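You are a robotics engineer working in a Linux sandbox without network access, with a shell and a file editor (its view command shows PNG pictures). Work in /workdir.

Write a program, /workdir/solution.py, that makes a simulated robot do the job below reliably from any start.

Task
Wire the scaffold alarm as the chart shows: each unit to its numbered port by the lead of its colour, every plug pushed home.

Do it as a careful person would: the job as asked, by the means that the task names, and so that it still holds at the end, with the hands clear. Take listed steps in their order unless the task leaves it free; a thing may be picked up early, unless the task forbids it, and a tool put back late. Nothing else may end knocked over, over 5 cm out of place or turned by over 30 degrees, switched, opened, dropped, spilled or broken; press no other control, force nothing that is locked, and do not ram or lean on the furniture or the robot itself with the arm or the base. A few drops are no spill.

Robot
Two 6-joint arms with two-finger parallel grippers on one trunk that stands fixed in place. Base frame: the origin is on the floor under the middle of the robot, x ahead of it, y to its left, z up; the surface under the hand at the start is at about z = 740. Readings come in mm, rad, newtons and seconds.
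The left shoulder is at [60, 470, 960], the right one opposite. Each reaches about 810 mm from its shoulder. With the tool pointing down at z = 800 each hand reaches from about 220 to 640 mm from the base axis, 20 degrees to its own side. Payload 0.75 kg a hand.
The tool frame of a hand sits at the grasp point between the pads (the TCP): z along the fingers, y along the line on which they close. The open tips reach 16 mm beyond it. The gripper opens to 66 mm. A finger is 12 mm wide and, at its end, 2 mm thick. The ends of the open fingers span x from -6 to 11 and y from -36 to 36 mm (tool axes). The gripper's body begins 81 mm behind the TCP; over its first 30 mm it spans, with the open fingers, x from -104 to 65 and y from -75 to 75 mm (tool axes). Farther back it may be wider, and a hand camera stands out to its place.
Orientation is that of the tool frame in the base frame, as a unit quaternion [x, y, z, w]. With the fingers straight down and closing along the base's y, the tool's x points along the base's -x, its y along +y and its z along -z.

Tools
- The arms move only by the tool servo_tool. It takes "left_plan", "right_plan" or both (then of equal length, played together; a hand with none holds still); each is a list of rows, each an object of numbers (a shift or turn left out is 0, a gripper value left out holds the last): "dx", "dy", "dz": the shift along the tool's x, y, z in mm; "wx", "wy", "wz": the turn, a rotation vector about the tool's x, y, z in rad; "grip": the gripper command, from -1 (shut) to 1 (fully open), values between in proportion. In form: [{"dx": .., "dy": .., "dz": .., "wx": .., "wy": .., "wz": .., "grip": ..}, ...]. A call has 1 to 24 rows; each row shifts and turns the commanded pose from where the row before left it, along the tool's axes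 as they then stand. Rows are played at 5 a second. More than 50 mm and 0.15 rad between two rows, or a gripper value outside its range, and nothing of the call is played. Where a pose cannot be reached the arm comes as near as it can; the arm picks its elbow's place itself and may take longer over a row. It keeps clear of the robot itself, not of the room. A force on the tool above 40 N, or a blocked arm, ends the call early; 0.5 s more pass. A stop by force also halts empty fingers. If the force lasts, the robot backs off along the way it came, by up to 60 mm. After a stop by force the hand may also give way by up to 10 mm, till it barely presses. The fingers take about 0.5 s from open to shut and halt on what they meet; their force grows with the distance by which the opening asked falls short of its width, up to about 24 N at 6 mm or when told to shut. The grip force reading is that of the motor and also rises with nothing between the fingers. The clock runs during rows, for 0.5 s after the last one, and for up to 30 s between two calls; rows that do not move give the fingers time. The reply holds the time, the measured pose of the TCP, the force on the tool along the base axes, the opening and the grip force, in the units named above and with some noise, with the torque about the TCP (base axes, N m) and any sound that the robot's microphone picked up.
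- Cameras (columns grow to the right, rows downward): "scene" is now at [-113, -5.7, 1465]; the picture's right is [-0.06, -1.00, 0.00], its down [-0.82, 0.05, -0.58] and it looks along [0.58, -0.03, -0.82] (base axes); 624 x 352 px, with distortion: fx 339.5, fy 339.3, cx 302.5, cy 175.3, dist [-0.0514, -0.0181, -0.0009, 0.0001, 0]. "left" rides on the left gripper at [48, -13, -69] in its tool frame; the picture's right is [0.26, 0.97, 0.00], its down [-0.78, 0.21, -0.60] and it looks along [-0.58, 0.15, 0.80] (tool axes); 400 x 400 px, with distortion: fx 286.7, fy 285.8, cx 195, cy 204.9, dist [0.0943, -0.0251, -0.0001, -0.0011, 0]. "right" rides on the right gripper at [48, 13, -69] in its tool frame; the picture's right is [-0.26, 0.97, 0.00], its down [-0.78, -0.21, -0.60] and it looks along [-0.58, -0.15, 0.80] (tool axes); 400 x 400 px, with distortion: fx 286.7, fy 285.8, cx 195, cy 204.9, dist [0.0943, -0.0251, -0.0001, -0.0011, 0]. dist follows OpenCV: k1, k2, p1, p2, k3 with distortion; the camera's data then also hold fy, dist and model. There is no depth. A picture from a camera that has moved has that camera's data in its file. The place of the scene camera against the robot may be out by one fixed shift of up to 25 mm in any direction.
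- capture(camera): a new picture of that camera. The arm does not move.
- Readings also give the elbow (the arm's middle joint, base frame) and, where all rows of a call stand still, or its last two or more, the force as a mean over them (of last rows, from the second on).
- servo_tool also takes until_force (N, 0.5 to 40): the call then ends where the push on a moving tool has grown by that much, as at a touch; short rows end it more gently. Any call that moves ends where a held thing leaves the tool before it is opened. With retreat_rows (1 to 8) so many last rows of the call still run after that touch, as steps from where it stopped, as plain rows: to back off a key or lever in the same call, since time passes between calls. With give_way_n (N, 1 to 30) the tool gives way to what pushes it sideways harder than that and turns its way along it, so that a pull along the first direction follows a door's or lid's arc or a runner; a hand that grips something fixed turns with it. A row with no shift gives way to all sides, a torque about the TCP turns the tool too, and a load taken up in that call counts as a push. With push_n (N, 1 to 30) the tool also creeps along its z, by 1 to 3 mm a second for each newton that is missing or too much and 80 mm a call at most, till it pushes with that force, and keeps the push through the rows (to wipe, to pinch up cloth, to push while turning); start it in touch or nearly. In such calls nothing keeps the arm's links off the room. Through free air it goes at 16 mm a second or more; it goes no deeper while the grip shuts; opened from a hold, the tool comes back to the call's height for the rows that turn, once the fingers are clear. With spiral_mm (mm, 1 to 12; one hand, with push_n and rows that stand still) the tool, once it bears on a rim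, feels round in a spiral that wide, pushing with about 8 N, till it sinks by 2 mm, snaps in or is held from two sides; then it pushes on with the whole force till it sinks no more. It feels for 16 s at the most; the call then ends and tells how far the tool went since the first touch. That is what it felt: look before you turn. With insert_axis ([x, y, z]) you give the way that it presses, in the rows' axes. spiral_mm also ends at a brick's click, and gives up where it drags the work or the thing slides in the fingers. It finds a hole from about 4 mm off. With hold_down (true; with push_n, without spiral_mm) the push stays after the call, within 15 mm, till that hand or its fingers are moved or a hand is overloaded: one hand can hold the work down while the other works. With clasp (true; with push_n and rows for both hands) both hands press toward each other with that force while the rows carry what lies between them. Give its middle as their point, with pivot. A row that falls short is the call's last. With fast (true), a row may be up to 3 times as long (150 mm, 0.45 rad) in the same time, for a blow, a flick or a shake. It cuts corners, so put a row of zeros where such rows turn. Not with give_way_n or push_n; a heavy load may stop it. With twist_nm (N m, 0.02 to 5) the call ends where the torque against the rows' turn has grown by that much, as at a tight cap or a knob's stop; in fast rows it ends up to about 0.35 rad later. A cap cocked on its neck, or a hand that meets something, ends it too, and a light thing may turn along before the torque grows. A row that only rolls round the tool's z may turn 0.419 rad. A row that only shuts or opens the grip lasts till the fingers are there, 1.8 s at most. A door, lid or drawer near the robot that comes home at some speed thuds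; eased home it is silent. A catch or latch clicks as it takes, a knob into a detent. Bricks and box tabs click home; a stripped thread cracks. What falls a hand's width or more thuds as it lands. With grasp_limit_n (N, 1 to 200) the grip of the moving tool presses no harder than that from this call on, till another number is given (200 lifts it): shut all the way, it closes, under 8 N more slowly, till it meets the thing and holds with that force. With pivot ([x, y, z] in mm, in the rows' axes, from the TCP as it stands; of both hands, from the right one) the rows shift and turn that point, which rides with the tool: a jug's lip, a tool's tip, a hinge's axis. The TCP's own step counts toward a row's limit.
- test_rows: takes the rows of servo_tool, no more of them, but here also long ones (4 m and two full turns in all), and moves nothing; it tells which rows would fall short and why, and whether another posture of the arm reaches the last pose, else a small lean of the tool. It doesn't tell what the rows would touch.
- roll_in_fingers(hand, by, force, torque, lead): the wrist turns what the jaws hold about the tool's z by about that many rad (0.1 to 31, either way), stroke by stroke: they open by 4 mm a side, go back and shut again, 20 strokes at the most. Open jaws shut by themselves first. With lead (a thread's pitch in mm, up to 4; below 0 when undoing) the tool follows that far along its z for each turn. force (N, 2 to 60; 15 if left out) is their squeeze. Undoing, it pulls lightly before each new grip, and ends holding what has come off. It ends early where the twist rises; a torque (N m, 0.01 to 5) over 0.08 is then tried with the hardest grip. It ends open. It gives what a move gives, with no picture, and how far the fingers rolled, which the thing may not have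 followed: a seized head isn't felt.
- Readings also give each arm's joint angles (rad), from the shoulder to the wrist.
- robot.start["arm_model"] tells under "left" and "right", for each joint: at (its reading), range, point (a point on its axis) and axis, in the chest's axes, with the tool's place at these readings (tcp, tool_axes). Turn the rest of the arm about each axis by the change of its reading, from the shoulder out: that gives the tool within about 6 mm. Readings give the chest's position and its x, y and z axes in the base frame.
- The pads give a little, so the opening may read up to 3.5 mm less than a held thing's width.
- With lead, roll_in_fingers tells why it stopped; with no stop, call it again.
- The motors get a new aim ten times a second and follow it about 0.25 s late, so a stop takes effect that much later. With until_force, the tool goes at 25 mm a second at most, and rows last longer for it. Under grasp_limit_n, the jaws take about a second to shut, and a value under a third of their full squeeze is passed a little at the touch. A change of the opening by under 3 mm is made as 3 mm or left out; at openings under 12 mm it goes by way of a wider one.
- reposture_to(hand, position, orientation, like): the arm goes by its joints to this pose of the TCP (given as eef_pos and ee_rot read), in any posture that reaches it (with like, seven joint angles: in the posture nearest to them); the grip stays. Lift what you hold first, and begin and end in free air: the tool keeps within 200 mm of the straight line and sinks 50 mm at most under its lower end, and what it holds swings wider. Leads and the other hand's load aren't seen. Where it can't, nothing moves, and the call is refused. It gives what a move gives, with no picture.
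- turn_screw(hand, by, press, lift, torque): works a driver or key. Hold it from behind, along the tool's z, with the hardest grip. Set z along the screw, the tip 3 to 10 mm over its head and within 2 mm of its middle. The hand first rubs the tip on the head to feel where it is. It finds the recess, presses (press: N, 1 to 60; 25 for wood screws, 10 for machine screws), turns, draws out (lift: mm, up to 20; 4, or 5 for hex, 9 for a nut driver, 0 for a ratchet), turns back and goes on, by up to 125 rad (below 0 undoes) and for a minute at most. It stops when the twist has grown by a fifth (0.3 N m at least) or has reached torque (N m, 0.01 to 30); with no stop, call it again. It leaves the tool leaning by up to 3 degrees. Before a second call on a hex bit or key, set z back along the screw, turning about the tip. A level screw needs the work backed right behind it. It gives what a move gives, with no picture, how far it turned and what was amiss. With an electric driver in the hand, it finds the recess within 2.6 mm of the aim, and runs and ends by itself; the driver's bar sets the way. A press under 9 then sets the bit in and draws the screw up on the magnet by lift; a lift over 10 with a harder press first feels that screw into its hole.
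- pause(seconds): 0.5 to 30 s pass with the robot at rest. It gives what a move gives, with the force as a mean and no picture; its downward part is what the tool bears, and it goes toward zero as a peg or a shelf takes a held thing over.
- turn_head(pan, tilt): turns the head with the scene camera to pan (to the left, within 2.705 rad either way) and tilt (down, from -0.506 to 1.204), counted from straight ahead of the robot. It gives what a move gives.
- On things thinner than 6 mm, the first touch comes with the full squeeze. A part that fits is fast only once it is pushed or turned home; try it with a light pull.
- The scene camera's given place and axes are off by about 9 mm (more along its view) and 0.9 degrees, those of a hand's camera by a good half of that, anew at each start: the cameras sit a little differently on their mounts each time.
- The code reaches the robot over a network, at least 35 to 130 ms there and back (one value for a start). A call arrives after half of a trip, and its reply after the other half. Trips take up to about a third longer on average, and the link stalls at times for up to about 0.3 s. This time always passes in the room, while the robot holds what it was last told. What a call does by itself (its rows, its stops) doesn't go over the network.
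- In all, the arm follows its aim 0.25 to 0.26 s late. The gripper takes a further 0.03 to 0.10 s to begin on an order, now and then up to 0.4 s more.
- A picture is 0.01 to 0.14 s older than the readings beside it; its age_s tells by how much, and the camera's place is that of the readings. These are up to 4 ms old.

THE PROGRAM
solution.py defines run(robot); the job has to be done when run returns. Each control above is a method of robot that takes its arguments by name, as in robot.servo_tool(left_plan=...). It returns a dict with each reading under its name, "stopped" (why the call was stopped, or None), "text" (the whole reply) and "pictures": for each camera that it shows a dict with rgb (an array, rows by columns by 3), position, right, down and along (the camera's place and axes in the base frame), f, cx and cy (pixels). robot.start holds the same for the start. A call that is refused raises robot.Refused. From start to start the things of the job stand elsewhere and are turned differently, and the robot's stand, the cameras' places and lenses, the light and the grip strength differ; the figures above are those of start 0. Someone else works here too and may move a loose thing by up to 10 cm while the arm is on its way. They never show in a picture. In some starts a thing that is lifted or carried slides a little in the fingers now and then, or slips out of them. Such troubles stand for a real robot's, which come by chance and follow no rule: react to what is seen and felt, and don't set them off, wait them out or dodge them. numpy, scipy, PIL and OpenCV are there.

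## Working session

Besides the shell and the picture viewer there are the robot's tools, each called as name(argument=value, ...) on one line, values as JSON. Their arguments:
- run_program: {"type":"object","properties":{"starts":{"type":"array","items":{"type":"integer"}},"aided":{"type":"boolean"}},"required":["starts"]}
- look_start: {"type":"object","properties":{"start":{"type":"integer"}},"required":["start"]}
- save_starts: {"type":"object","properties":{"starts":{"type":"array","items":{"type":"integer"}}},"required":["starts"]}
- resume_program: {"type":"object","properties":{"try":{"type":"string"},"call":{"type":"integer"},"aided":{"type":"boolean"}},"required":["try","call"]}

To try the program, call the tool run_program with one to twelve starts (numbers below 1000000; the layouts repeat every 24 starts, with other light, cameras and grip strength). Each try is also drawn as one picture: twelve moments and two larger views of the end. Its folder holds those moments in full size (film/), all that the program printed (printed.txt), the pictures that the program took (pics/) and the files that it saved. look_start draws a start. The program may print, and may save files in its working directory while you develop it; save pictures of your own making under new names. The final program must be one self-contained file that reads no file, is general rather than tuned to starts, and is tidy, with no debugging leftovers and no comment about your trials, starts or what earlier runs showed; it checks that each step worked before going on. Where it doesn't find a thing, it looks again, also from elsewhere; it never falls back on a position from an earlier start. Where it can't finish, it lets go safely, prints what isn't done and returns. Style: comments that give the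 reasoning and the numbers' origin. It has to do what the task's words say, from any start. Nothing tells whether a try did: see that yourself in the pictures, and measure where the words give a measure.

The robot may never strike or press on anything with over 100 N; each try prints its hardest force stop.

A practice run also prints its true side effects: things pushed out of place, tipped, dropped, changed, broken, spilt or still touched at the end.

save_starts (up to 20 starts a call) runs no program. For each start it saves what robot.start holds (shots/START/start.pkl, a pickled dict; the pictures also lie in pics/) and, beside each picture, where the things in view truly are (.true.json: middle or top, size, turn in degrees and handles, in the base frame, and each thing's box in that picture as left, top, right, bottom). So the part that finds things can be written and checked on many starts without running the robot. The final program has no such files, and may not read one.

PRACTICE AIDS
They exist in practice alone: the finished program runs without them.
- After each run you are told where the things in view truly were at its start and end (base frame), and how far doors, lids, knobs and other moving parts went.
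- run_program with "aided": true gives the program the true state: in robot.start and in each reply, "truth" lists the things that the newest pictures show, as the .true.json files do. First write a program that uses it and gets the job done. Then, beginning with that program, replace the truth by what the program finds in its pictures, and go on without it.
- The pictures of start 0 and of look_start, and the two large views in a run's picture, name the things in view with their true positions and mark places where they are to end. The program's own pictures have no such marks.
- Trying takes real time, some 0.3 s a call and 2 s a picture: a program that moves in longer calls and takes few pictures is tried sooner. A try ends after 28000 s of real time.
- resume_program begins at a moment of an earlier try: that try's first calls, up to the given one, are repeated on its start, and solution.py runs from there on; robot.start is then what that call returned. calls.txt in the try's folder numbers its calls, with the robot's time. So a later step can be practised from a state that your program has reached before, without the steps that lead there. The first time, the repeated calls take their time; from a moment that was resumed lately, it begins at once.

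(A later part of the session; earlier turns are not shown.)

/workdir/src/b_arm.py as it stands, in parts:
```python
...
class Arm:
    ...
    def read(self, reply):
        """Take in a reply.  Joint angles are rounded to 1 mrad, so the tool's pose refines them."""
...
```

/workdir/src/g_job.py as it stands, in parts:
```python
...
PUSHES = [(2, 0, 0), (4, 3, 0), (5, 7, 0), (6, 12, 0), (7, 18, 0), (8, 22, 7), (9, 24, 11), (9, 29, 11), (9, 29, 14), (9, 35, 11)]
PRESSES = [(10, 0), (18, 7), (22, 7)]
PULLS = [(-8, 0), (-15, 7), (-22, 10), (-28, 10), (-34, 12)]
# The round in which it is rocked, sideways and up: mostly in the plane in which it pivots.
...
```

```bash
cd /workdir; cat src/d_plugs.py
```

```text
# ---------------------------------------------------------------------------------------------
# Plugs in the hand cameras' pictures

# Hue, its tolerance (degrees) and saturation of the coloured plastics, with the table taken as grey.
HUES = {"red": (1, 11, 1.0), "orange": (21, 11, 0.95), "yellow": (50, 16, 0.85),
        "green": (136, 32, 0.55), "blue": (221, 24, 0.75), "purple": (274, 24, 0.45)}

# The body's twelve edges: the axis each runs along, and the signs of the two faces that meet in it.
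EDGE_SIGNS = np.array([np.roll([0, a, b], k) for k in range(3) for a in (-1, 1) for b in (-1, 1)], float)
EDGE_WAYS = 1 - np.abs(EDGE_SIGNS)
EDGE_ROUNDING = 1.5
BOOT_PROBES, PIN_PROBES = np.linspace(-21.5, -15, 4), np.linspace(15, 20, 3)
# A plug in clear view scores 0.75 or more, one under a cord or in shade 0.5 or more; a bend of cord
# can reach 0.6.
CLEAR_LIKENESS, FAINT_LIKENESS = 0.62, 0.48
# Plugs that are home show level to 0.5 mm.  One on a pinched cord stands 2 mm proud, and one that
# hasn't snapped in 3 mm or more.
HOME_GAP, PROUD_GAP = 1.0, 1.6


def paint_maps(view):
    """For each lead's colour, how much each pixel looks like it, from 0 to 1."""
    pixels = view.pixels(grid(np.arange(-250, -10, 5), np.arange(-540, 541, 5), [0]))
    table = sample(view.rgb, pixels)[sample(view.clear, pixels) > 0.99]
    grey = np.median(table if len(table) > 30 else view.rgb[view.clear > 0.99], axis=0)
    red, green, blue = np.moveaxis(cv2.GaussianBlur(view.rgb, (0, 0), 0.6) / grey, -1, 0)
    a, b, light = red - (green + blue) / 2, (green - blue) * 0.866, (red + green + blue) / 3
    hue, saturation = np.arctan2(b, a), np.hypot(a, b) / (light + 0.1)
    maps = {name: np.minimum(saturation / full, 1) * np.exp(-(wrap(hue - np.radians(own)) / np.radians(width)) ** 4)
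            for name, (own, width, full) in HUES.items()}
    # White plastic is 1.0 to 1.6 times as bright as the table, black 0.15 to 0.45 times, and the
    # shade round any plug 0.55 to 0.8 times.
    maps["white"] = np.clip((light - 0.8) / 0.55, 0, 1) * np.clip(2 - saturation / 0.17, 0, 1)
    maps["black"] = np.clip((0.62 - np.maximum(np.maximum(red, green), blue)) / 0.26, 0, 1) * np.clip(2 - saturation / 0.3, 0, 1)
    maps["light"] = maps["white"] - maps["black"]
    return {name: np.float32(image) for name, image in maps.items()}


def other_paints(view, colour, among):
    """How surely each pixel shows one of these colours other than the given one.  Shade and glare
    look half black and half white, so those two have to be plainer than the hues."""
    surely = [4 * view.paint[other] - (1 if other in HUES else 2.6) for other in among if other != colour]
    return np.clip(np.max(surely, axis=0), 0, 1)


def unit(vectors):
    return vectors / (np.linalg.norm(vectors, axis=-1, keepdims=True) + 1e-9)


class Silhouettes:
    """How n plugs with these places and axes would show in a view.  Points are in a plug's axes."""

    def __init__(self, view, places, axes):
        self.view, self.places, self.axes = view, places, axes
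        self.eye = (view.place - places)[:, None] @ axes
        pixel = np.linalg.norm(self.eye, axis=-1).mean() / view.focal[0]
        # An outline is probed from both sides, near for sharpness and farther off for reach.
        self.offsets = np.array([-1, 1])[:, None] * max(0.4, 1.2 * pixel) * np.array([1, min(2.5, 1 + 1.25 / pixel)])

    def look(self, image, points):
        """The image's values at n sets of points, and how far each is in clear view."""
        points = np.broadcast_to(points, (len(self.places),) + points.shape[1:])
        placed = points.reshape(len(points), -1, 3) @ self.axes.transpose(0, 2, 1) + self.places[:, None]
        pixels = self.view.pixels(placed).reshape(points.shape[:-1] + (2,))
        return sample(image, pixels), sample(self.view.clear, pixels)

    def step(self, image, points, outward):
        """The image's value just inside the outline less that just outside, and how clear the view is."""
        values, seen = self.look(image, points[..., None, None, :] + outward[..., None, None, :] * self.offsets[..., None])
        return values[:, :, :, 0] - values[:, :, :, 1], seen.min(3)

    def body(self):
        """Five points on each edge of the body, their outward ways, and each edge's share of the outline."""
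        core = BODY_HALF - EDGE_ROUNDING
        middles = EDGE_SIGNS * core
        sight = unit(self.eye - middles)
        across = np.cross(EDGE_WAYS, sight)
        outward = unit(across) * np.sign((across * EDGE_SIGNS).sum(-1, keepdims=True))
        along = (EDGE_WAYS * core)[:, None] * np.linspace(-0.9, 0.9, 5)[:, None]
        # An edge is on the outline when just one of its faces is turned to the camera.
        shares = ((sight * EDGE_SIGNS > 0).sum(-1) == 1) * (EDGE_WAYS @ core) * np.linalg.norm(across, axis=-1)
        return (middles + outward * EDGE_ROUNDING)[:, :, None] + along, outward[:, :, None], shares

    def boot(self):
        """Points on both flanks of the boot, and their outward ways."""
        radii = np.interp(BOOT_PROBES, [BOOT_END, -BODY_HALF[0]], BOOT_RADII[::-1])
        outward = unit(np.cross(X, self.eye))[:, :, None] * np.array([-1, 1])[:, None, None]
        return np.outer(BOOT_PROBES, X) + outward * radii[:, None], outward

    def collar(self):
        """Points on the arc in which the boot meets the body, and their outward ways."""
        angles = np.arctan2(self.eye[..., 2], self.eye[..., 1])[..., None] + np.linspace(-1, 1, 5)
        outward = np.stack([0 * angles, np.cos(angles), np.sin(angles)], -1)
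        return outward * BOOT_RADII[0] - X * BODY_HALF[0], outward

    def crease(self):
        """Points on the rounded edge between the top and the rear face, and ways across it."""
        core = BODY_HALF - EDGE_ROUNDING
        middle = (core + 0.7 * EDGE_ROUNDING) * (Z - X)
        return (middle + np.outer(np.linspace(-0.8, 0.8, 5), core * Y))[None, None], 2 * unit(np.cross(Y, self.eye - middle))[:, :, None]

    def shown(self, along):
        """How far points on the axis are clear of the body, which hides its farther end."""
        slope = np.abs(self.eye[:, :, 1:]).max(-1) / np.maximum((along - self.eye[:, :, 0]) * np.sign(along), 1e-3)
        return np.clip((slope * (np.abs(along) - BODY_HALF[0]) - 4.5) / 2, 0.02, 1)


def plug_likeness(view, colour, places, axes, cover=None):
    """How well plugs of that colour at n places and axes explain the picture: about 1 at best.
    The colour should fill the body and end at its outline, and the boot should be dark."""
    plugs = Silhouettes(view, places, axes)

    def mean(paint, points, outward=None, weights=1.0):
        """Of a paint at points, or of its step there.  What is hidden counts as half right, be it
        by the fingers or by the other leads, which cover maps."""
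        spots = points[..., None, :]
        values, seen = plugs.look(view.paint[paint], spots) if outward is None else plugs.step(view.paint[paint], points, outward)
        if cover is not None:
            seen = seen * (1 - plugs.look(cover, spots)[0])
        weights = np.broadcast_to(weights, values.shape).reshape(len(places), -1)
        return ((values * seen + 0.35 * (1 - seen)).reshape(weights.shape) * weights).sum(1) / (weights.sum(1) + 1e-6)

    def brightness(along):
        values, seen = plugs.look(view.paint["light"], np.outer(along, X)[None])
        return (values * seen * plugs.shown(along)).sum(1) / (plugs.shown(along).sum(1) + 0.5)

    points, outward, shares = plugs.body()
    outline = mean(colour, points, outward, shares[..., None, None])
    filling = mean(colour, grid([-5, 0, 5, 9], [-3, 3], [-1, 4])[None])
    # The dark boot and the bright pin tell the ends apart.
    boot = mean("black", *plugs.boot(), plugs.shown(BOOT_PROBES)[:, None, :, None])
    ends = brightness(PIN_PROBES) - brightness(BOOT_PROBES)
    return 0.65 * outline + 0.15 * filling + 0.15 * boot + 0.12 * ends


class Plug:
    """A plug as last seen: the middle of its body, its axes (x towards the pin) and the likeness."""

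    def __init__(self, colour, place, axes, likeness=0.0):
        self.colour, self.place, self.axes, self.likeness = colour, place, axes, likeness
        self.yaw, self.pitch = np.arctan2(axes[1, 0], axes[0, 0]), np.arcsin(np.clip(axes[2, 0], -1, 1))
        # The body is square, so its roll repeats every quarter turn.
        self.roll = wrap(4 * np.arctan2(axes[2, 1], axes[2, 2])) / 4

    def corners(self):
        return self.place + corners([-BODY_HALF, BODY_HALF]) @ self.axes.T

    def pin(self):
        return self.place + PIN_TIP * self.axes[:, 0]

    def hangs(self):
        """Whether it has its pin in a socket."""
        return self.pin()[0] > -2 and abs(self.pin()[2] - SOCKET_Z) < 6

    def on(self, place, axes):
        """This plug, given in the axes of a tool that has this place and these axes."""
        return Plug(self.colour, place + axes @ self.place, axes @ self.axes, self.likeness)

    def pivoted(self, point, twist):
        """This plug after a turn about a point."""
        return self.on(point - turn(twist) @ point, turn(twist))

    def within(self, place, axes):
        """The reverse of on."""
        return self.on(-place @ axes, axes.T)


def overlap(plug, other):
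    """Whether two sightings are of one plug: its middle may be mistaken by a body's length."""
    return plug.colour == other.colour and np.linalg.norm(plug.place - other.place) < 2 * BODY_HALF[0] + 1


def lying(view, values):
    """Places and axes of plugs from x, y, yaw, pitch, roll and their clearance over the table.  A plug
    that doesn't lie flat is raised along the line of sight, so that it stays put in the picture."""
    axes = frame(values[:, 2]) @ Rotation.from_euler("YX", values[:, 3:5] * [-1, 1]).as_matrix()
    height = np.abs(axes[:, 2]) @ (BODY_HALF - EDGE_ROUNDING) + EDGE_ROUNDING + np.abs(values[:, 5])
    sight = np.column_stack([values[:, :2], np.full(len(values), BODY_HALF[2])]) - view.place
    return view.place + sight * ((height - view.place[2]) / sight[:, 2])[:, None], axes


def fit_lying(view, colour, spot):
    """The plug that best explains the picture near spot.  Most lie flat; cords under one lift or tip
    it, which is only believed where it fits clearly better, and up to 20 degrees: seen end on, a
    plug would pass for any small spot of its colour."""
    def score(values):
        pitch, roll, rise = np.abs(values[:, 3:]).T
        doubt = 0.09 * np.tanh(3.3 * pitch + 1.6 * roll + 0.1 * rise) + 0.003 * rise + 2 * np.maximum(pitch - 0.35, 0)
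        return plug_likeness(view, colour, *lying(view, values), cover) - doubt

    cover = other_paints(view, colour, HUES)
    spot = view.place + (spot - view.place) * (BODY_HALF[2] - view.place[2]) / (spot[2] - view.place[2])
    near = np.arange(-6, 7, 4)
    tries = grid(spot[0] + near, spot[1] + near, np.arange(0, 6.28, 0.35), [0], [0], [0])
    values = score(tries)
    if values.max() < 0.25:
        return None
    # The body looks the same from both ends, so both ways round are tried.
    other_way = np.cos(tries[:, 2] - tries[values.argmax(), 2]) < 0
    fits = [climb(score, tries[start], [2.5, 2.5, 0.15, 0.05, 0.1, 0.5], 6, 120) for start in (values.argmax(), (values * other_way).argmax())]
    if 0.35 < max(fit[1] for fit in fits) < 0.75:
        fits += [climb(score, start + [0, 0, 0, 0, 0, 5], [2.5, 2.5, 0.2, 0.25, 0.4, 7], 10, 200) for start, _ in fits]
    places, axes = lying(view, max(fits, key=lambda fit: fit[1])[0][None])
    return Plug(colour, places[0], axes[0], plug_likeness(view, colour, places, axes, cover)[0])


def sight_range(view):
    """How far off plugs are told well: seen from 33 degrees above, and 9 pixels wide."""
    return min(1.85 * view.place[2], 410.0)


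def on_table(places):
    """Whether a plug can lie there: neither beyond the table's edges nor in or behind the row."""
    x, aside = places[..., 0], np.abs(places[..., 1])
    return (x > TABLE_EDGE + 2) & (aside < TABLE_HALF - 15) & (x < np.where(aside > BOARD_HALF, 30, -9))


def find_lying(view, colour, least=FAINT_LIKENESS):
    """What may be plugs of that colour that lie on the table within sight."""
    pitch, farthest = 1.5, sight_range(view)
    xs, ys = np.arange(TABLE_EDGE - 40, 60, pitch), view.place[1] + np.arange(-0.85 * farthest, 0.85 * farthest, pitch)
    points = grid(xs, ys, [7]).reshape(len(xs), -1, 3)
    pixels = view.pixels(points)
    flat = sample(view.paint[colour], pixels)

    def opened(width):
        return cv2.morphologyEx(flat, cv2.MORPH_OPEN, cv2.getStructuringElement(cv2.MORPH_ELLIPSE, (int(width / pitch) | 1,) * 2))

    # What is wider than a cord and narrower than two bodies, and lies on the table.
    blobs = cv2.GaussianBlur((opened(8) - opened(30)) * sample(view.clear, pixels), (0, 0), 4 / pitch)
    blobs[(np.linalg.norm(points - view.place, axis=-1) > farthest) | ~on_table(points)] = 0
    found = []
    for _ in range(5):
        peak = np.unravel_index(blobs.argmax(), blobs.shape)
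        if blobs[peak] < 0.25:
            break
        plug = fit_lying(view, colour, points[peak])
        blobs[np.linalg.norm(points - points[peak], axis=-1) < 14] = 0
        if plug and plug.likeness > least and on_table(plug.place):
            found.append(plug)
    return [plug for plug in found if not any(other.likeness > plug.likeness and overlap(plug, other) for other in found)]


def clutter(view, plug):
    """A map of the other leads round a plug, blurred by what a fingertip is placed to.  The plug's own
    boot and pin are black and white, too."""
    plain = copy(view)
    plain.clear = view.clear.copy()
    plain.hide(plug.place + corners([(BOOT_END - 2, -6, -6), (PIN_TIP + 2, 6, 6)]) @ plug.axes.T)
    others = np.maximum(other_paints(view, plug.colour, HUES), other_paints(view, plug.colour, CHART) * plain.clear)
    return cv2.GaussianBlur(others, (0, 0), 1.3 * view.focal[0] / np.linalg.norm(plug.place - view.place))


def fit_held(view, plug, trust):
    """Where a plug between the fingers is, given a guess that is trusted more (1) or less.  In the
    fingers' shade colours mislead, so any sharp change along its edges counts; black and white
    plugs give half the contrast of the others."""
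    contrast = 0.65 if plug.colour in HUES else 0.3
    image = np.log(cv2.GaussianBlur(view.rgb, (0, 0), 0.7) + 25)
    image = 2 * image - 1.2 * image.mean(2, keepdims=True)
    # How far a guess is usually out, along the plug's own axes and in pitch; a slip adds much more.
    doubt = np.array([2.5, 1.0, 1.2, 0.07])

    def placed(values):
        return plug.place + values[:, :3] @ plug.axes.T, plug.axes @ frame(0.0, values[:, 3])

    def likeness(values):
        plugs = Silhouettes(view, *placed(values))

        def edges(points, outward):
            return np.tanh(np.linalg.norm(plugs.step(image, points, outward)[0].mean(2), axis=-1) / contrast) @ [0.65, 0.35]

        points, outward, shares = plugs.body()
        shares = np.minimum(shares, 5.0)
        body = (edges(points, outward) * shares).sum(1) / shares.sum(1)
        return 0.53 * body + 0.12 * edges(*plugs.boot()).mean(1) + 0.17 * edges(*plugs.collar())[:, 0] + 0.18 * edges(*plugs.crease())[:, 0]

    def score(values):
        return likeness(values) - 0.05 * trust * np.log1p(((values / doubt) ** 2).sum(1))

    slips = grid(np.arange(-10.5, 11, 1.5), [-1, 0, 1], np.arange(-7, 7.5, 1.0), np.arange(-0.42, 0.8, 0.07))
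    starts = slips[np.argsort(-np.concatenate([score(part) for part in np.array_split(slips, 8)]))[:2]]
    best, _ = max((climb(score, start, 0.5 * doubt, 6, 200) for start in (np.zeros(4), *starts)), key=lambda fit: fit[1])
    places, axes = placed(best[None])
    return Plug(plug.colour, places[0], axes[0], likeness(best[None])[0])


def seated_box(socket):
    return [SOCKETS[socket] + [BOOT_END - BODY_HALF[0], -7.5, -7.5], SOCKETS[socket] + [0, 7.5, 7.5]]


def see_socket(view, socket):
    """The plug of the right colour that best explains the picture at a socket, home or part way
    out; None if the picture doesn't show that place well."""
    if view.shows(corners(seated_box(socket))) < 0.7 or np.linalg.norm(view.place - SOCKETS[socket]) > 350:
        return None
    colour = next(colour for colour, sockets in CHART.items() if socket in sockets)

    def placed(values):
        # The farther out it hangs, the more it can sway and droop about the socket's mouth.
        sway = values[:, 4:] * np.clip(-values[:, :1] / 6 - 0.4, 0, 1)
        axes = frame(sway[:, 0], sway[:, 1]) @ frame(0.0, 0.0, values[:, 3])
        return SOCKETS[socket] + values[:, :3] * [0, 1, 1] + axes[:, :, 0] * (values[:, :1] - BODY_HALF[0]), axes

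    def score(values):
        return plug_likeness(view, colour, *placed(values)) - values ** 2 @ [0, 0.01, 0.01, 0, 0.3, 0.3] - 0.003 * np.abs(values[:, 0])

    rolls = np.arange(-0.75, 0.8, 0.15)
    tries = np.vstack([grid(np.arange(-8, 2, 1.0), [-1, 0, 1], [0], rolls, [0], [0]), grid([-8, -6], [0], [0], rolls, [-0.25, 0, 0.25], [0, 0.25])])
    places, axes = placed(climb(score, tries[score(tries).argmax()], [1, 0.7, 0.7, 0.12, 0.1, 0.1], 6, 150)[0][None])
    return Plug(colour, places[0], axes[0], plug_likeness(view, colour, places, axes)[0])


def face_gap(plug):
    """The lamp's bright yellow bleeds into its black plug, which therefore seems 0.8 mm farther out."""
    return -plug.place[0] - BODY_HALF[0] - 0.8 * (abs(plug.place[1] - UNIT_Y["LAMP"]) < UNIT_HALF)


def socket_gaps(view, sockets):
    """For those of the sockets that show, the plug in each and its gap at the face.  A view is out by
    up to 1.5 mm as a whole, so a gap is counted from the level of the other plugs in it."""
    plugs = {socket: plug for socket in sockets if (plug := see_socket(view, socket))}
    sights = {}
    for socket, plug in plugs.items():
        level = [face_gap(other) for other in plugs.values() if other is not plug and other.likeness > CLEAR_LIKENESS]
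        sights[socket] = plug, face_gap(plug) - np.median(level + [0.0] * (len(level) < 2))
    return sights
```

```bash
cd /workdir; cat src/f_plan.py; python3 dev/t27.py 026 | grep -v -E "home *$" | cut -c1-200 | head -60
```

```text
# ---------------------------------------------------------------------------------------------
# Choosing poses

# The fingers' opening on the way, when coming down over a plug (4 mm to spare on each side) and
# when letting go.
WAY_OPENING, GRASP_OPENING, RELEASE_OPENING = 36.0, 21.0, 20.0
# The opening reads 8 mm on a plug's boot, 11.7 to 12.2 on its body, and up to 16 across its corners
# or with a cord caught beside it.  These limits lie between.
NARROWEST_HOLD, CLEAN_HOLD, SQUARE_HOLD, WIDEST_HOLD = 10.0, 12.6, 13.8, 17.0
# A plug stays level, so the hand has one tilt from the table to the socket.  Under 12 degrees the
# fingers lean against the row, over 40 the camera meets the table.
TILTS = np.radians([12, 16, 20, 24, 28, 32, 36, 40])
ROLLS = np.radians([0, -8, 8, -16, 16, -24, 24, -32, 32, -40, 40])
# The hand may be turned against a plug by this much: closing squares the plug up.
SKEWS = np.radians([0, -14, 14, -27, 27])


def grasp_opening(skew):
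    """Across a skewed plug the fingers' own width takes up room."""
    return GRASP_OPENING + 22 * abs(np.sin(skew))


def grasp_poses(places, yaws, tilts, rolls, opening=GRASP_OPENING, floor=0.0):
    """Poses with the fingers astride plugs at places, and their tips at the height of floor."""
    angles = np.column_stack(np.broadcast_arrays(yaws, tilts, rolls))
    tips = finger_points(opening)[:6] @ hand_axes(*angles.T).transpose(0, 2, 1)
    up = frame(angles[:, 0], 0.0, angles[:, 2])[:, :, 2]
    return np.column_stack([places - up * ((tips[..., 2].min(1) + places[..., 2] - floor) / up[:, 2])[:, None], angles])


def hover_poses(grasps):
    """Above and behind grasps, where the camera sees the plug well under the fingertips."""
    heading = frame(grasps[:, 3])[:, :, 0]
    return grasps + np.column_stack([52 * Z - 18 * heading, np.zeros((len(grasps), 3))])


def grasp_costs(arm, bench, poses, opening=GRASP_OPENING):
    """What speaks against each of these poses for taking a plug."""
    costs = arm.effort(poses) + 0.3 * arm.effort(hover_poses(poses)) + ((poses[:, 4] - 0.4) / 0.6) ** 2
    able = np.isfinite(costs)
    costs[able] += bench.crowding(poses[able], opening)
    # Near the row, the way down to the table leads past the seated plugs.
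    for height in (15, 30):
        near = np.isfinite(costs) & (poses[:, 0] > -90) & (poses[:, 2] < SOCKET_Z - 10)
        costs[near] += np.where(bench.clearance(shifted(poses[near], height * Z), opening) < 3, np.inf, 0)
    return costs


def grasps_of(arm, bench, plug, turned, tilt):
    """The costs and poses for taking a plug, turned by 0 or pi against the hand, so that it is level
    when the hand has this tilt.  A rolled or skewed hand gets past the row, the robot's plate and
    the wrist's stop, but holds less surely."""
    floor, own_roll = (plug.place[2] - BODY_HALF[2], plug.roll) if plug.hangs() else (0.0, 0.0)
    found = []
    for skew in SKEWS[:1] if plug.hangs() else SKEWS:
        rolls, opening = ROLLS[:5] if skew else ROLLS, grasp_opening(skew)
        # Under a hanging plug there is no table that would stop the lower finger of a rolled hand.
        poses = grasp_poses(plug.place, plug.yaw + turned + skew, tilt + perch(plug) * np.cos(turned), rolls + own_roll,
                            0.0 if plug.hangs() else opening, floor)
        costs = grasp_costs(arm, bench, poses, opening) + (rolls / 0.3) ** 2 + (skew / 0.36) ** 2
        found += [(cost, pose) for cost, pose in zip(costs, poses) if np.isfinite(cost)]
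    return found


def descent_axes(plug, pose):
    """Axes whose z a hand comes down along: straight down to the table, but in the fingers' own plane
    round a hanging plug."""
    return frame(pose[3], 0.0, pose[5] * plug.hangs())


def perch(plug):
    """The pitch of a plug that rests on cords, less what the fingers will press out of it."""
    return 0.7 * plug.pitch * (plug.place[2] > 9)


def landing(arm, bench, view, plug, grasp, liked):
    """How far along a lying plug the fingertips should come down, and how wide open, so that they
    meet no other lead at the height of its top.  Beyond the body's ends they can be nearly shut."""
    heading, opening = frame(plug.yaw)[:, 0], grasp_opening(grasp[3] - plug.yaw)
    axes, others = hand_axes(*grasp[3:]), clutter(view, plug)
    choices = []
    for along, narrower in grid(np.arange(-39, 22, 3), [0, 4, 9]):
        pose = shifted(grasp, along * heading)
        tips = finger_points(opening - narrower)[:6] @ axes.T + pose[:3]
        beyond = np.abs((tips - plug.place) @ heading).min() > BODY_HALF[0] + 2
        if (beyond or narrower < 9) and np.isfinite(grasp_costs(arm, bench, pose[None], opening)[0]):
            tips[:, 2] = plug.place[2] + BODY_HALF[2]
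            choices.append((3 * sample(others, view.pixels(tips)).max() + (abs(along - liked) + narrower) / 30, along, opening - narrower))
    return min(choices, default=(0, 0, opening))[1:]


def insert_options(arm, bench, socket, tilts, place=GRIP_POINT):
    """For each tilt, the best roll about the plug's axis for pushing it into socket, and its cost.
    The plug's middle is at this place in tool axes."""
    tilt, roll = grid(tilts, np.radians(np.arange(-48, 49, 6))).T
    home = np.column_stack([SOCKETS[socket] - X * BODY_HALF[0] - hand_axes(0.0, tilt, roll) @ (place - GRIP_POINT), 0 * tilt, tilt, roll])
    # Under a push, the commanded pose lies some 25 mm beyond the true one.
    costs = np.max([arm.effort(shifted(home, X * along)) for along in (-35, 0, 12)], axis=0) + (roll / 0.9) ** 2
    able = np.isfinite(costs)
    costs[able] += bench.crowding(home[able], RELEASE_OPENING)
    costs = costs.reshape(len(tilts), -1)
    return roll[costs.argmin(1)], costs.min(1)


def socket_cost(arms, bench, socket):
    """How hard a socket is for the arm that it suits best; 4 stands for out of reach."""
    return min(4.0, *(insert_options(arm, bench, socket, TILTS[::2])[1].min() for arm in arms))


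def hindrance(arms, bench, socket):
    """How much harder a plug in this socket would make the open ones beside it."""
    beside = [other for other in PORT_Y.keys() - bench.seated if 0 < abs(PORT_Y[other] - SOCKETS[socket][1]) < 40]
    before = sum(socket_cost(arms, bench, other) for other in beside)
    bench.seated.add(socket)
    after = sum(socket_cost(arms, bench, other) for other in beside)
    bench.seated.remove(socket)
    return after - before


def resting_spots(arms, bench, plug, socket):
    """Places and yaws in which to lay a plug down on its way to socket, and the cost of each: that
    of going on from there, and of how far its cord has to be dragged and bent."""
    x, y, yaws = grid([-85, -125, -165], SOCKETS[socket][1] + np.arange(-240, 241, 40), np.radians(np.arange(-90, 91, 30))).T
    places = np.column_stack([x, y, np.full(len(x), BODY_HALF[2])])
    costs = np.full(len(x), np.inf)
    for arm in arms:
        for tilt, cost in zip(TILTS, insert_options(arm, bench, socket, TILTS)[1]):
            if np.isfinite(cost):
                costs = np.minimum(costs, cost + grasp_costs(arm, bench, grasp_poses(places, yaws, tilt, 0.0)))
    # Nearer the row, the cords of finished leads lie thicker.
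    costs += np.linalg.norm(places - plug.place, axis=1) / 300 + np.abs(wrap(yaws - plug.yaw)) / 4 + x / 250 + 1
    for other in sum(bench.loose.values(), []):
        if other is not plug:
            costs[np.linalg.norm(places - other.place, axis=1) < 55] += 2
    for end in bench.seated.intersection(CHART[plug.colour]):
        costs[np.linalg.norm(places - SOCKETS[end], axis=1) > TETHER - 20] = np.inf
    return places, yaws, costs


def resting_pose(arm, bench, spots, turned, tilt):
    """The best pose, and its cost, for laying down on one of the spots a plug that this arm holds
    with this tilt, and turned by this angle against the hand."""
    places, yaws, costs = spots
    poses = grasp_poses(places, yaws + turned, tilt, 0.0)
    costs = costs + grasp_costs(arm, bench, poses)
    return poses[costs.argmin()], costs.min()


# A way to deal with a plug: which arm takes it in which pose, where it lays it down again, if at all,
# and whether it merely drags it by its cord.
Option = namedtuple("Option", "cost arm grasp rest drag", defaults=(None, False))


def options_for(arms, bench, plug, socket):
    """Ways to get a plug to socket.  Laying it down in between is only thought of where there is no
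    good way in one grasp; then the hand may also take it from its pin's end.  The last resort is its
    cord, which runs straight for some 20 mm behind the boot."""
    options = []
    for arm in arms:
        for tilt, more in zip(TILTS, insert_options(arm, bench, socket, TILTS)[1]):
            if np.isfinite(more):
                options += [Option(cost + more, arm, pose) for cost, pose in grasps_of(arm, bench, plug, 0.0, tilt)]
    if all(option.cost > 3.5 for option in options):
        spots = resting_spots(arms, bench, plug, socket)
        for arm, turned, tilt in product(arms, (0.0, np.pi), (0.0, *TILTS[::2])):
            grasps = grasps_of(arm, bench, plug, turned, tilt)
            rest, more = resting_pose(arm, bench, spots, turned, tilt) if grasps else (None, np.inf)
            if np.isfinite(more):
                options += [Option(cost + more + 1.5, arm, pose, rest) for cost, pose in grasps]
    if all(option.cost > 7 for option in options) and not plug.hangs():
        for arm, turned, tilt, behind in product(arms, (0.0, np.pi), (0.0, *TILTS[::2]), (28, 42)):
            cord = Plug(plug.colour, plug.place - behind * frame(plug.yaw)[:, 0], frame(plug.yaw))
            options += [Option(cost + 4 + behind / 14, arm, pose, drag=True) for cost, pose in grasps_of(arm, bench, cord, turned, tilt)]
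    return options


def way_to(arm, bench, goal, height, opening):
    """Poses that lead to goal at about this height, clear of things and within the arm's reach; None
    if there are none.  Ways that go higher, that turn farther from the row, that tilt the hand less
    meanwhile or that go lower, down to 45 mm, are tried in the order of their extra effort."""
    start, goal = arm.pose(), arm.unwound(goal)
    ends = np.array([start, goal])
    # Where the ends are tight, or the passage over them, the rest of the way may be as tight.
    passage = max(min(bench.clearance(shifted(ends, height * Z), opening).min() for height in (15, 30)), 2.0)
    room = min(8.0, bench.clearance(ends, opening).min(), passage) - 1
    ways = grid([rise for rise in (0, 15, 35, 70, 120, -25, -50) if height + rise >= 45], [0, 55, 80, 110], [0, 0.2, 0.4])
    for rise, back, upright in ways[np.argsort(np.abs(ways) @ [1.0, 0.4, 120.0] + 100 * (ways[:, 0] < 0))]:
        raised = np.maximum(ends, [-np.inf, -np.inf, height + rise, -np.inf, -np.inf, -np.inf])
        drawn = raised - [0, 0, 0, 0, upright, 0]
        if back:
            drawn[:, 0] = np.minimum(drawn[:, 0], -back)
        poses, last = [], start
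        for pose in (raised[0], drawn[0], drawn[1], raised[1]):
            if min(np.abs((pose - other) * [1, 1, 1, 100, 100, 100]).max() for other in (last, goal)) > 3:
                poses.append(pose)
                last = pose
        route = arm.route(poses + [goal], 20.0)
        smooth = np.abs(np.diff(arm.joints_for(route), axis=0)).max() < 0.6
        if smooth and arm.strain(route).max() < 1.2 and bench.clearance(route, opening).min() > room:
            return poses + [goal]
    return None
runs/026_start721
  49 pur port 7  r (-32,-68,6) 90 c1.5 s0 t24 r-16 | w12.0 held(1,1,2) g(-2,4) home@18
  76 pur CAMERA  r (-39,-366,6) -62 c0.4 s0 t24 r8 | w12.0 held(0,0,1) g(-4,4) home@18
 102 ora port 2  l (-56,12,6) -94 c0.6 s0 t20 r8 | w12.0 held(2,2,1) g(-6,1) home@24
 132 ora BEACON  l (-42,353,6) 60 c1.2 s-14 t40 r0 | w12.0 held(3,2,2) g(-6,2) home@18
 156 bla port 8  r (-93,-86,7) 97 c0.5 s0 t28 r0 | w12.0 held(2,0,0) g(-2,2) home@18
 187 bla LAMP    r (-73,-399,6) -68 c0.3 s0 t24 r0 | w11.8 held(2,1,3) g(-6,-4) held(-1,-1,-2) g(-10,1) home@22
 223 red BATTERY l (-122,408,7) 92 c0.6 s0 t24 r0 | w11.8 held(2,2,2) g(-5,2) home@24
 254 red port 1  l (-126,100,7) -84 c0.3 s0 t20 r0 | L21 w12.0 held(1,1,0) g(1,1) home@22
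 287 gre port 4  l (-151,-48,7) 89 c3.5 s-27 t20 r-16 | w12.0 held(0,0,1) g(-3,6) home@22
 316 gre MOTION  r (-156,-271,6) -90 c0.2 s0 t24 r0 | w12.0 held(-1,0,2) g(-5,3) home@22
 342 blu port 5  l (-172,70,7) -96 c0.7 s0 t32 r0 | w11.8 held(0,2,2) g(-2,2) miss@7 held(-0,0,0) g(-2,2) miss@7 held(-0,0,0) g(-2,2) home@18
 389 blu KEYPAD  l (-155,255,7) 87 c0.2 s0 t24 r0 | w11.8 held(1,1,1) g(-4,2) home@22
 415 yel port 6  r (-189,-84,6) 90 c1.4 s0 t32 r8 | w12.0 held(1,0,-1) g(-2,3) home@22
 444 yel GATE    r (-192,-329,7) -97 c0.3 s0 t20 r0 | w12.0 held(-0,0,1) g(-4,2) home@22
 470 whi SIREN   l (-237,380,7) 99 c0.5 s0 t24 r0 | w11.8 held(-1,1,2) g(-2,-0) home@22
 500 whi port 3  l (-211,53,7) -101 c0.3 s0 t24 r0 | w11.8 held(-1,-0,-1) g(-2,2) home@12 >> [544] All sixteen plugs are home.

runs/026_start723
  49 ora port 2  l (-76,100,6) -97 c0.8 s0 t20 r8 | w11.8 back held(-1,0,0) g(-0,4) home@22
  77 blu port 5  l (-50,25,7) -75 c0.7 s0 t20 r8 | w12.1 held(-1,0,0) g(-0,4) home@18
 101 pur port 7  r (-63,-55,6) 92 c0.7 s0 t20 r-8 | w11.8 held(-1,0,1) g(-0,4) home@18
 129 ora BEACON  l (-55,361,6) 67 c1.2 s0 t40 r-8 | w11.8 held(-1,0,2) g(-2,4) home@18
 153 red port 1  l (-97,13,7) -91 c0.2 s0 t24 r0 | w11.8 held(-2,-1,2) g(0,4) home@18
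 183 pur CAMERA  r (-54,-378,7) -72 c0.6 s0 t32 r8 | w11.8 held(-1,-1,-2) g(-2,4) home@18
 211 red BATTERY l (-96,359,7) 86 c0.5 s0 t24 r0 | w11.8 held(-1,2,7) g(-2,4) miss@7 held(0,-0,0) g(-2,4) home@24
 249 blu KEYPAD  l (-143,246,6) 86 c0.2 s0 t24 r0 | L6 w11.8 >> [268] stopped in row 8 (left hand): the held thing left the 
 272 blu KEYPAD  l (-147,255,6) 87 c0.5 s0 t24 r0 | L-6 w11.8 held(-3,0,1) g(-3,3) home@18
 300 bla port 8  r (-116,-92,6) 92 c0.3 s0 t24 r0 | w11.8 held(0,-2,-5) g(-2,3) home@22
 330 bla LAMP    r (-106,-403,6) -75 c0.3 s0 t24 r0 | w11.8 held(-0,-0,-1) g(-3,3) home@22
 355 gre port 4  l (-173,-38,6) 92 c1.7 s-14 t20 r-8 | w11.8 held(-2,-0,0) g(-0,4) home@18
 383 gre MOTION  r (-163,-261,7) -89 c0.2 s0 t24 r0 | w11.8 held(-1,-1,-1) g(-3,3) home@22
 410 yel port 6  r (-208,-63,6) 89 c0.8 s0 t24 r8 | w11.8 held(-2,0,1) g(1,4) home@22
 438 yel GATE    r (-202,-327,6) -100 c0.4 s0 t20 r0 | w11.8 held(-1,0,1) g(-2,2) miss@7 held(-0,0,1) g(-2,2) home@22
 472 whi port 3  l (-206,71,10) -86 c0.8 s0 t42 r0 | w11.8 held(-4,2,3) g(2,4) home@22
 502 whi SIREN   l (-208,316,7) 98 c0.4 s0 t24 r0 | w11.8 held(-2,0,0) g(-2,3) home@18 >> [541] All sixteen plugs are home.

runs/026_start724
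  49 ora port 2  l (-32,16,6) -87 c1.4 s0 t24 r16 | w11.8 held(0,0,1) g(-1,5) home@22
  75 pur port 7  r (-73,26,6) 95 c0.6 s0 t20 r-8 | w11.8 held(-1,-0,3) g(-2,5) home@24
 102 bla port 8  r (-64,-58,6) 93 c1.1 s0 t20 r-8 | w11.8 held(-0,-2,-3) g(-2,3) home@22
 130 pur CAMERA  r (-30,-332,6) -34 c1.1 s0 t40 r8 | w11.8 held(3,3,5) g(-5,3) miss@7 held(-0,0,0) g(-5,3) home@24
 168 ora BEACON  l (-48,356,6) 61 c1.0 s-14 t32 r-8 | w11.8 held(-1,0,1) g(-2,4) home@22
 194 bla LAMP    r (-105,-385,6) -72 c0.7 s0 t24 r0 | >> [203] the fingers didn't get down beside the black plug
 205 bla LAMP    r (-105,-379,13) -72 c0.7 s0 t29 r0 | L-6 w0.0 >> [214] the fingers didn't close on the black plug
 220 bla LAMP    r (-98,-386,7) -73 c0.7 s0 t20 r0 | L-27 w11.8 held(0,-0,0) g(-7,3) home@18
 250 red port 1  l (-106,75,6) -91 c0.3 s0 t24 r0 | L-9 w11.8 back held(3,2,0) g(-8,4) home@22
 286 red BATTERY l (-115,397,6) 73 c0.3 s0 t24 r0 | w11.8 held(-2,0,2) g(-2,2) miss@7 held(-0,0,0) g(-2,2) home@22
 320 blu port 5  l (-149,54,7) -86 c1.3 s0 t24 r0 | w11.8 held(-2,1,5) g(0,3) home@18
 352 blu KEYPAD  l (-168,248,7) 91 c0.2 s0 t24 r0 | w11.8 held(-1,-1,-1) g(-4,2) home@18
 376 gre port 4  r (-164,-47,6) 93 c0.6 s0 t24 r8 | w11.8 held(1,0,1) g(-2,7) home@24
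 405 gre MOTION  r (-165,-264,6) -87 c0.2 s0 t24 r0 | w11.8 held(-0,-2,0) g(-3,5) home@24
 432 yel port 6  r (-196,-16,7) 90 c0.5 s0 t24 r8 | w11.8 held(1,0,1) g(-2,6) home@24
 460 yel GATE    r (-198,-329,7) -99 c0.5 s0 t28 r0 | w11.8 held(-2,-1,1) g(-3,4) home@24
 487 whi port 3  l (-195,61,10) -85 c1.4 s0 t42 r-8 | w11.8 held(-3,-0,1) g(3,2) home@12
 514 whi SIREN   l (-215,310,7) 100 c0.5 s0 t24 r8 | w11.8 held(-0,1,4) g(-3,4) miss@7 held(0,0,1) g(-4,4) home@24 >> [561] All sixteen plugs are home.

runs/026_start727
  49 ora BEACON  l (-29,335,6) 88 c4.7 s-166 t36 r16 STAGE | w12.0 put-164.  339.    9.
  63 red BATTERY l (-23,420,6) 75 c1.5 s0 t24 r-16 | w11.9 held(0,2,2) g(-4,4) home@22
```

```bash
cd /workdir; python3 - <<'E'
import re
p='src/g_job.py'; s=open(p).read()
s=s.replace('''PRESSES = [(10, 0), (18, 7), (22, 7)]
PULLS =''','''# Force and rocking for pressing a latched plug up to the face, and for pulling one out, which takes
# up to 25 N and what wedging adds.
PRESSES = [(10, 0), (18, 7), (22, 7)]
PULLS =''')
open(p,'w').write(s)
E
./build.sh dev; rm -rf src_028; cp -r src src_028; timeout 550 python3 dev/mock.py 42 2>&1 | tail -5
```

```text
2071 solution.py
PLUG blue port 5 [-229.   22.    6.] -98 0.9 right cost 2.32 yaw, tilt, roll [-98.  24. -24.] rest None 
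PLUG blue KEYPAD [-171.  381.    6.] 82 0.9 left cost 0.16 yaw, tilt, roll [82. 24.  0.] rest None 
PLUG yellow port 6 [-207.  -45.    7.] 90 0.9 right cost 1.22 yaw, tilt, roll [90. 24. 16.] rest None 
PLUG yellow GATE [-210. -413.    7.] -94 0.9 right cost 1.37 yaw, tilt, roll [-108.   36.   -8.] rest None 
left set() rows 3225 17.494576930999756
```

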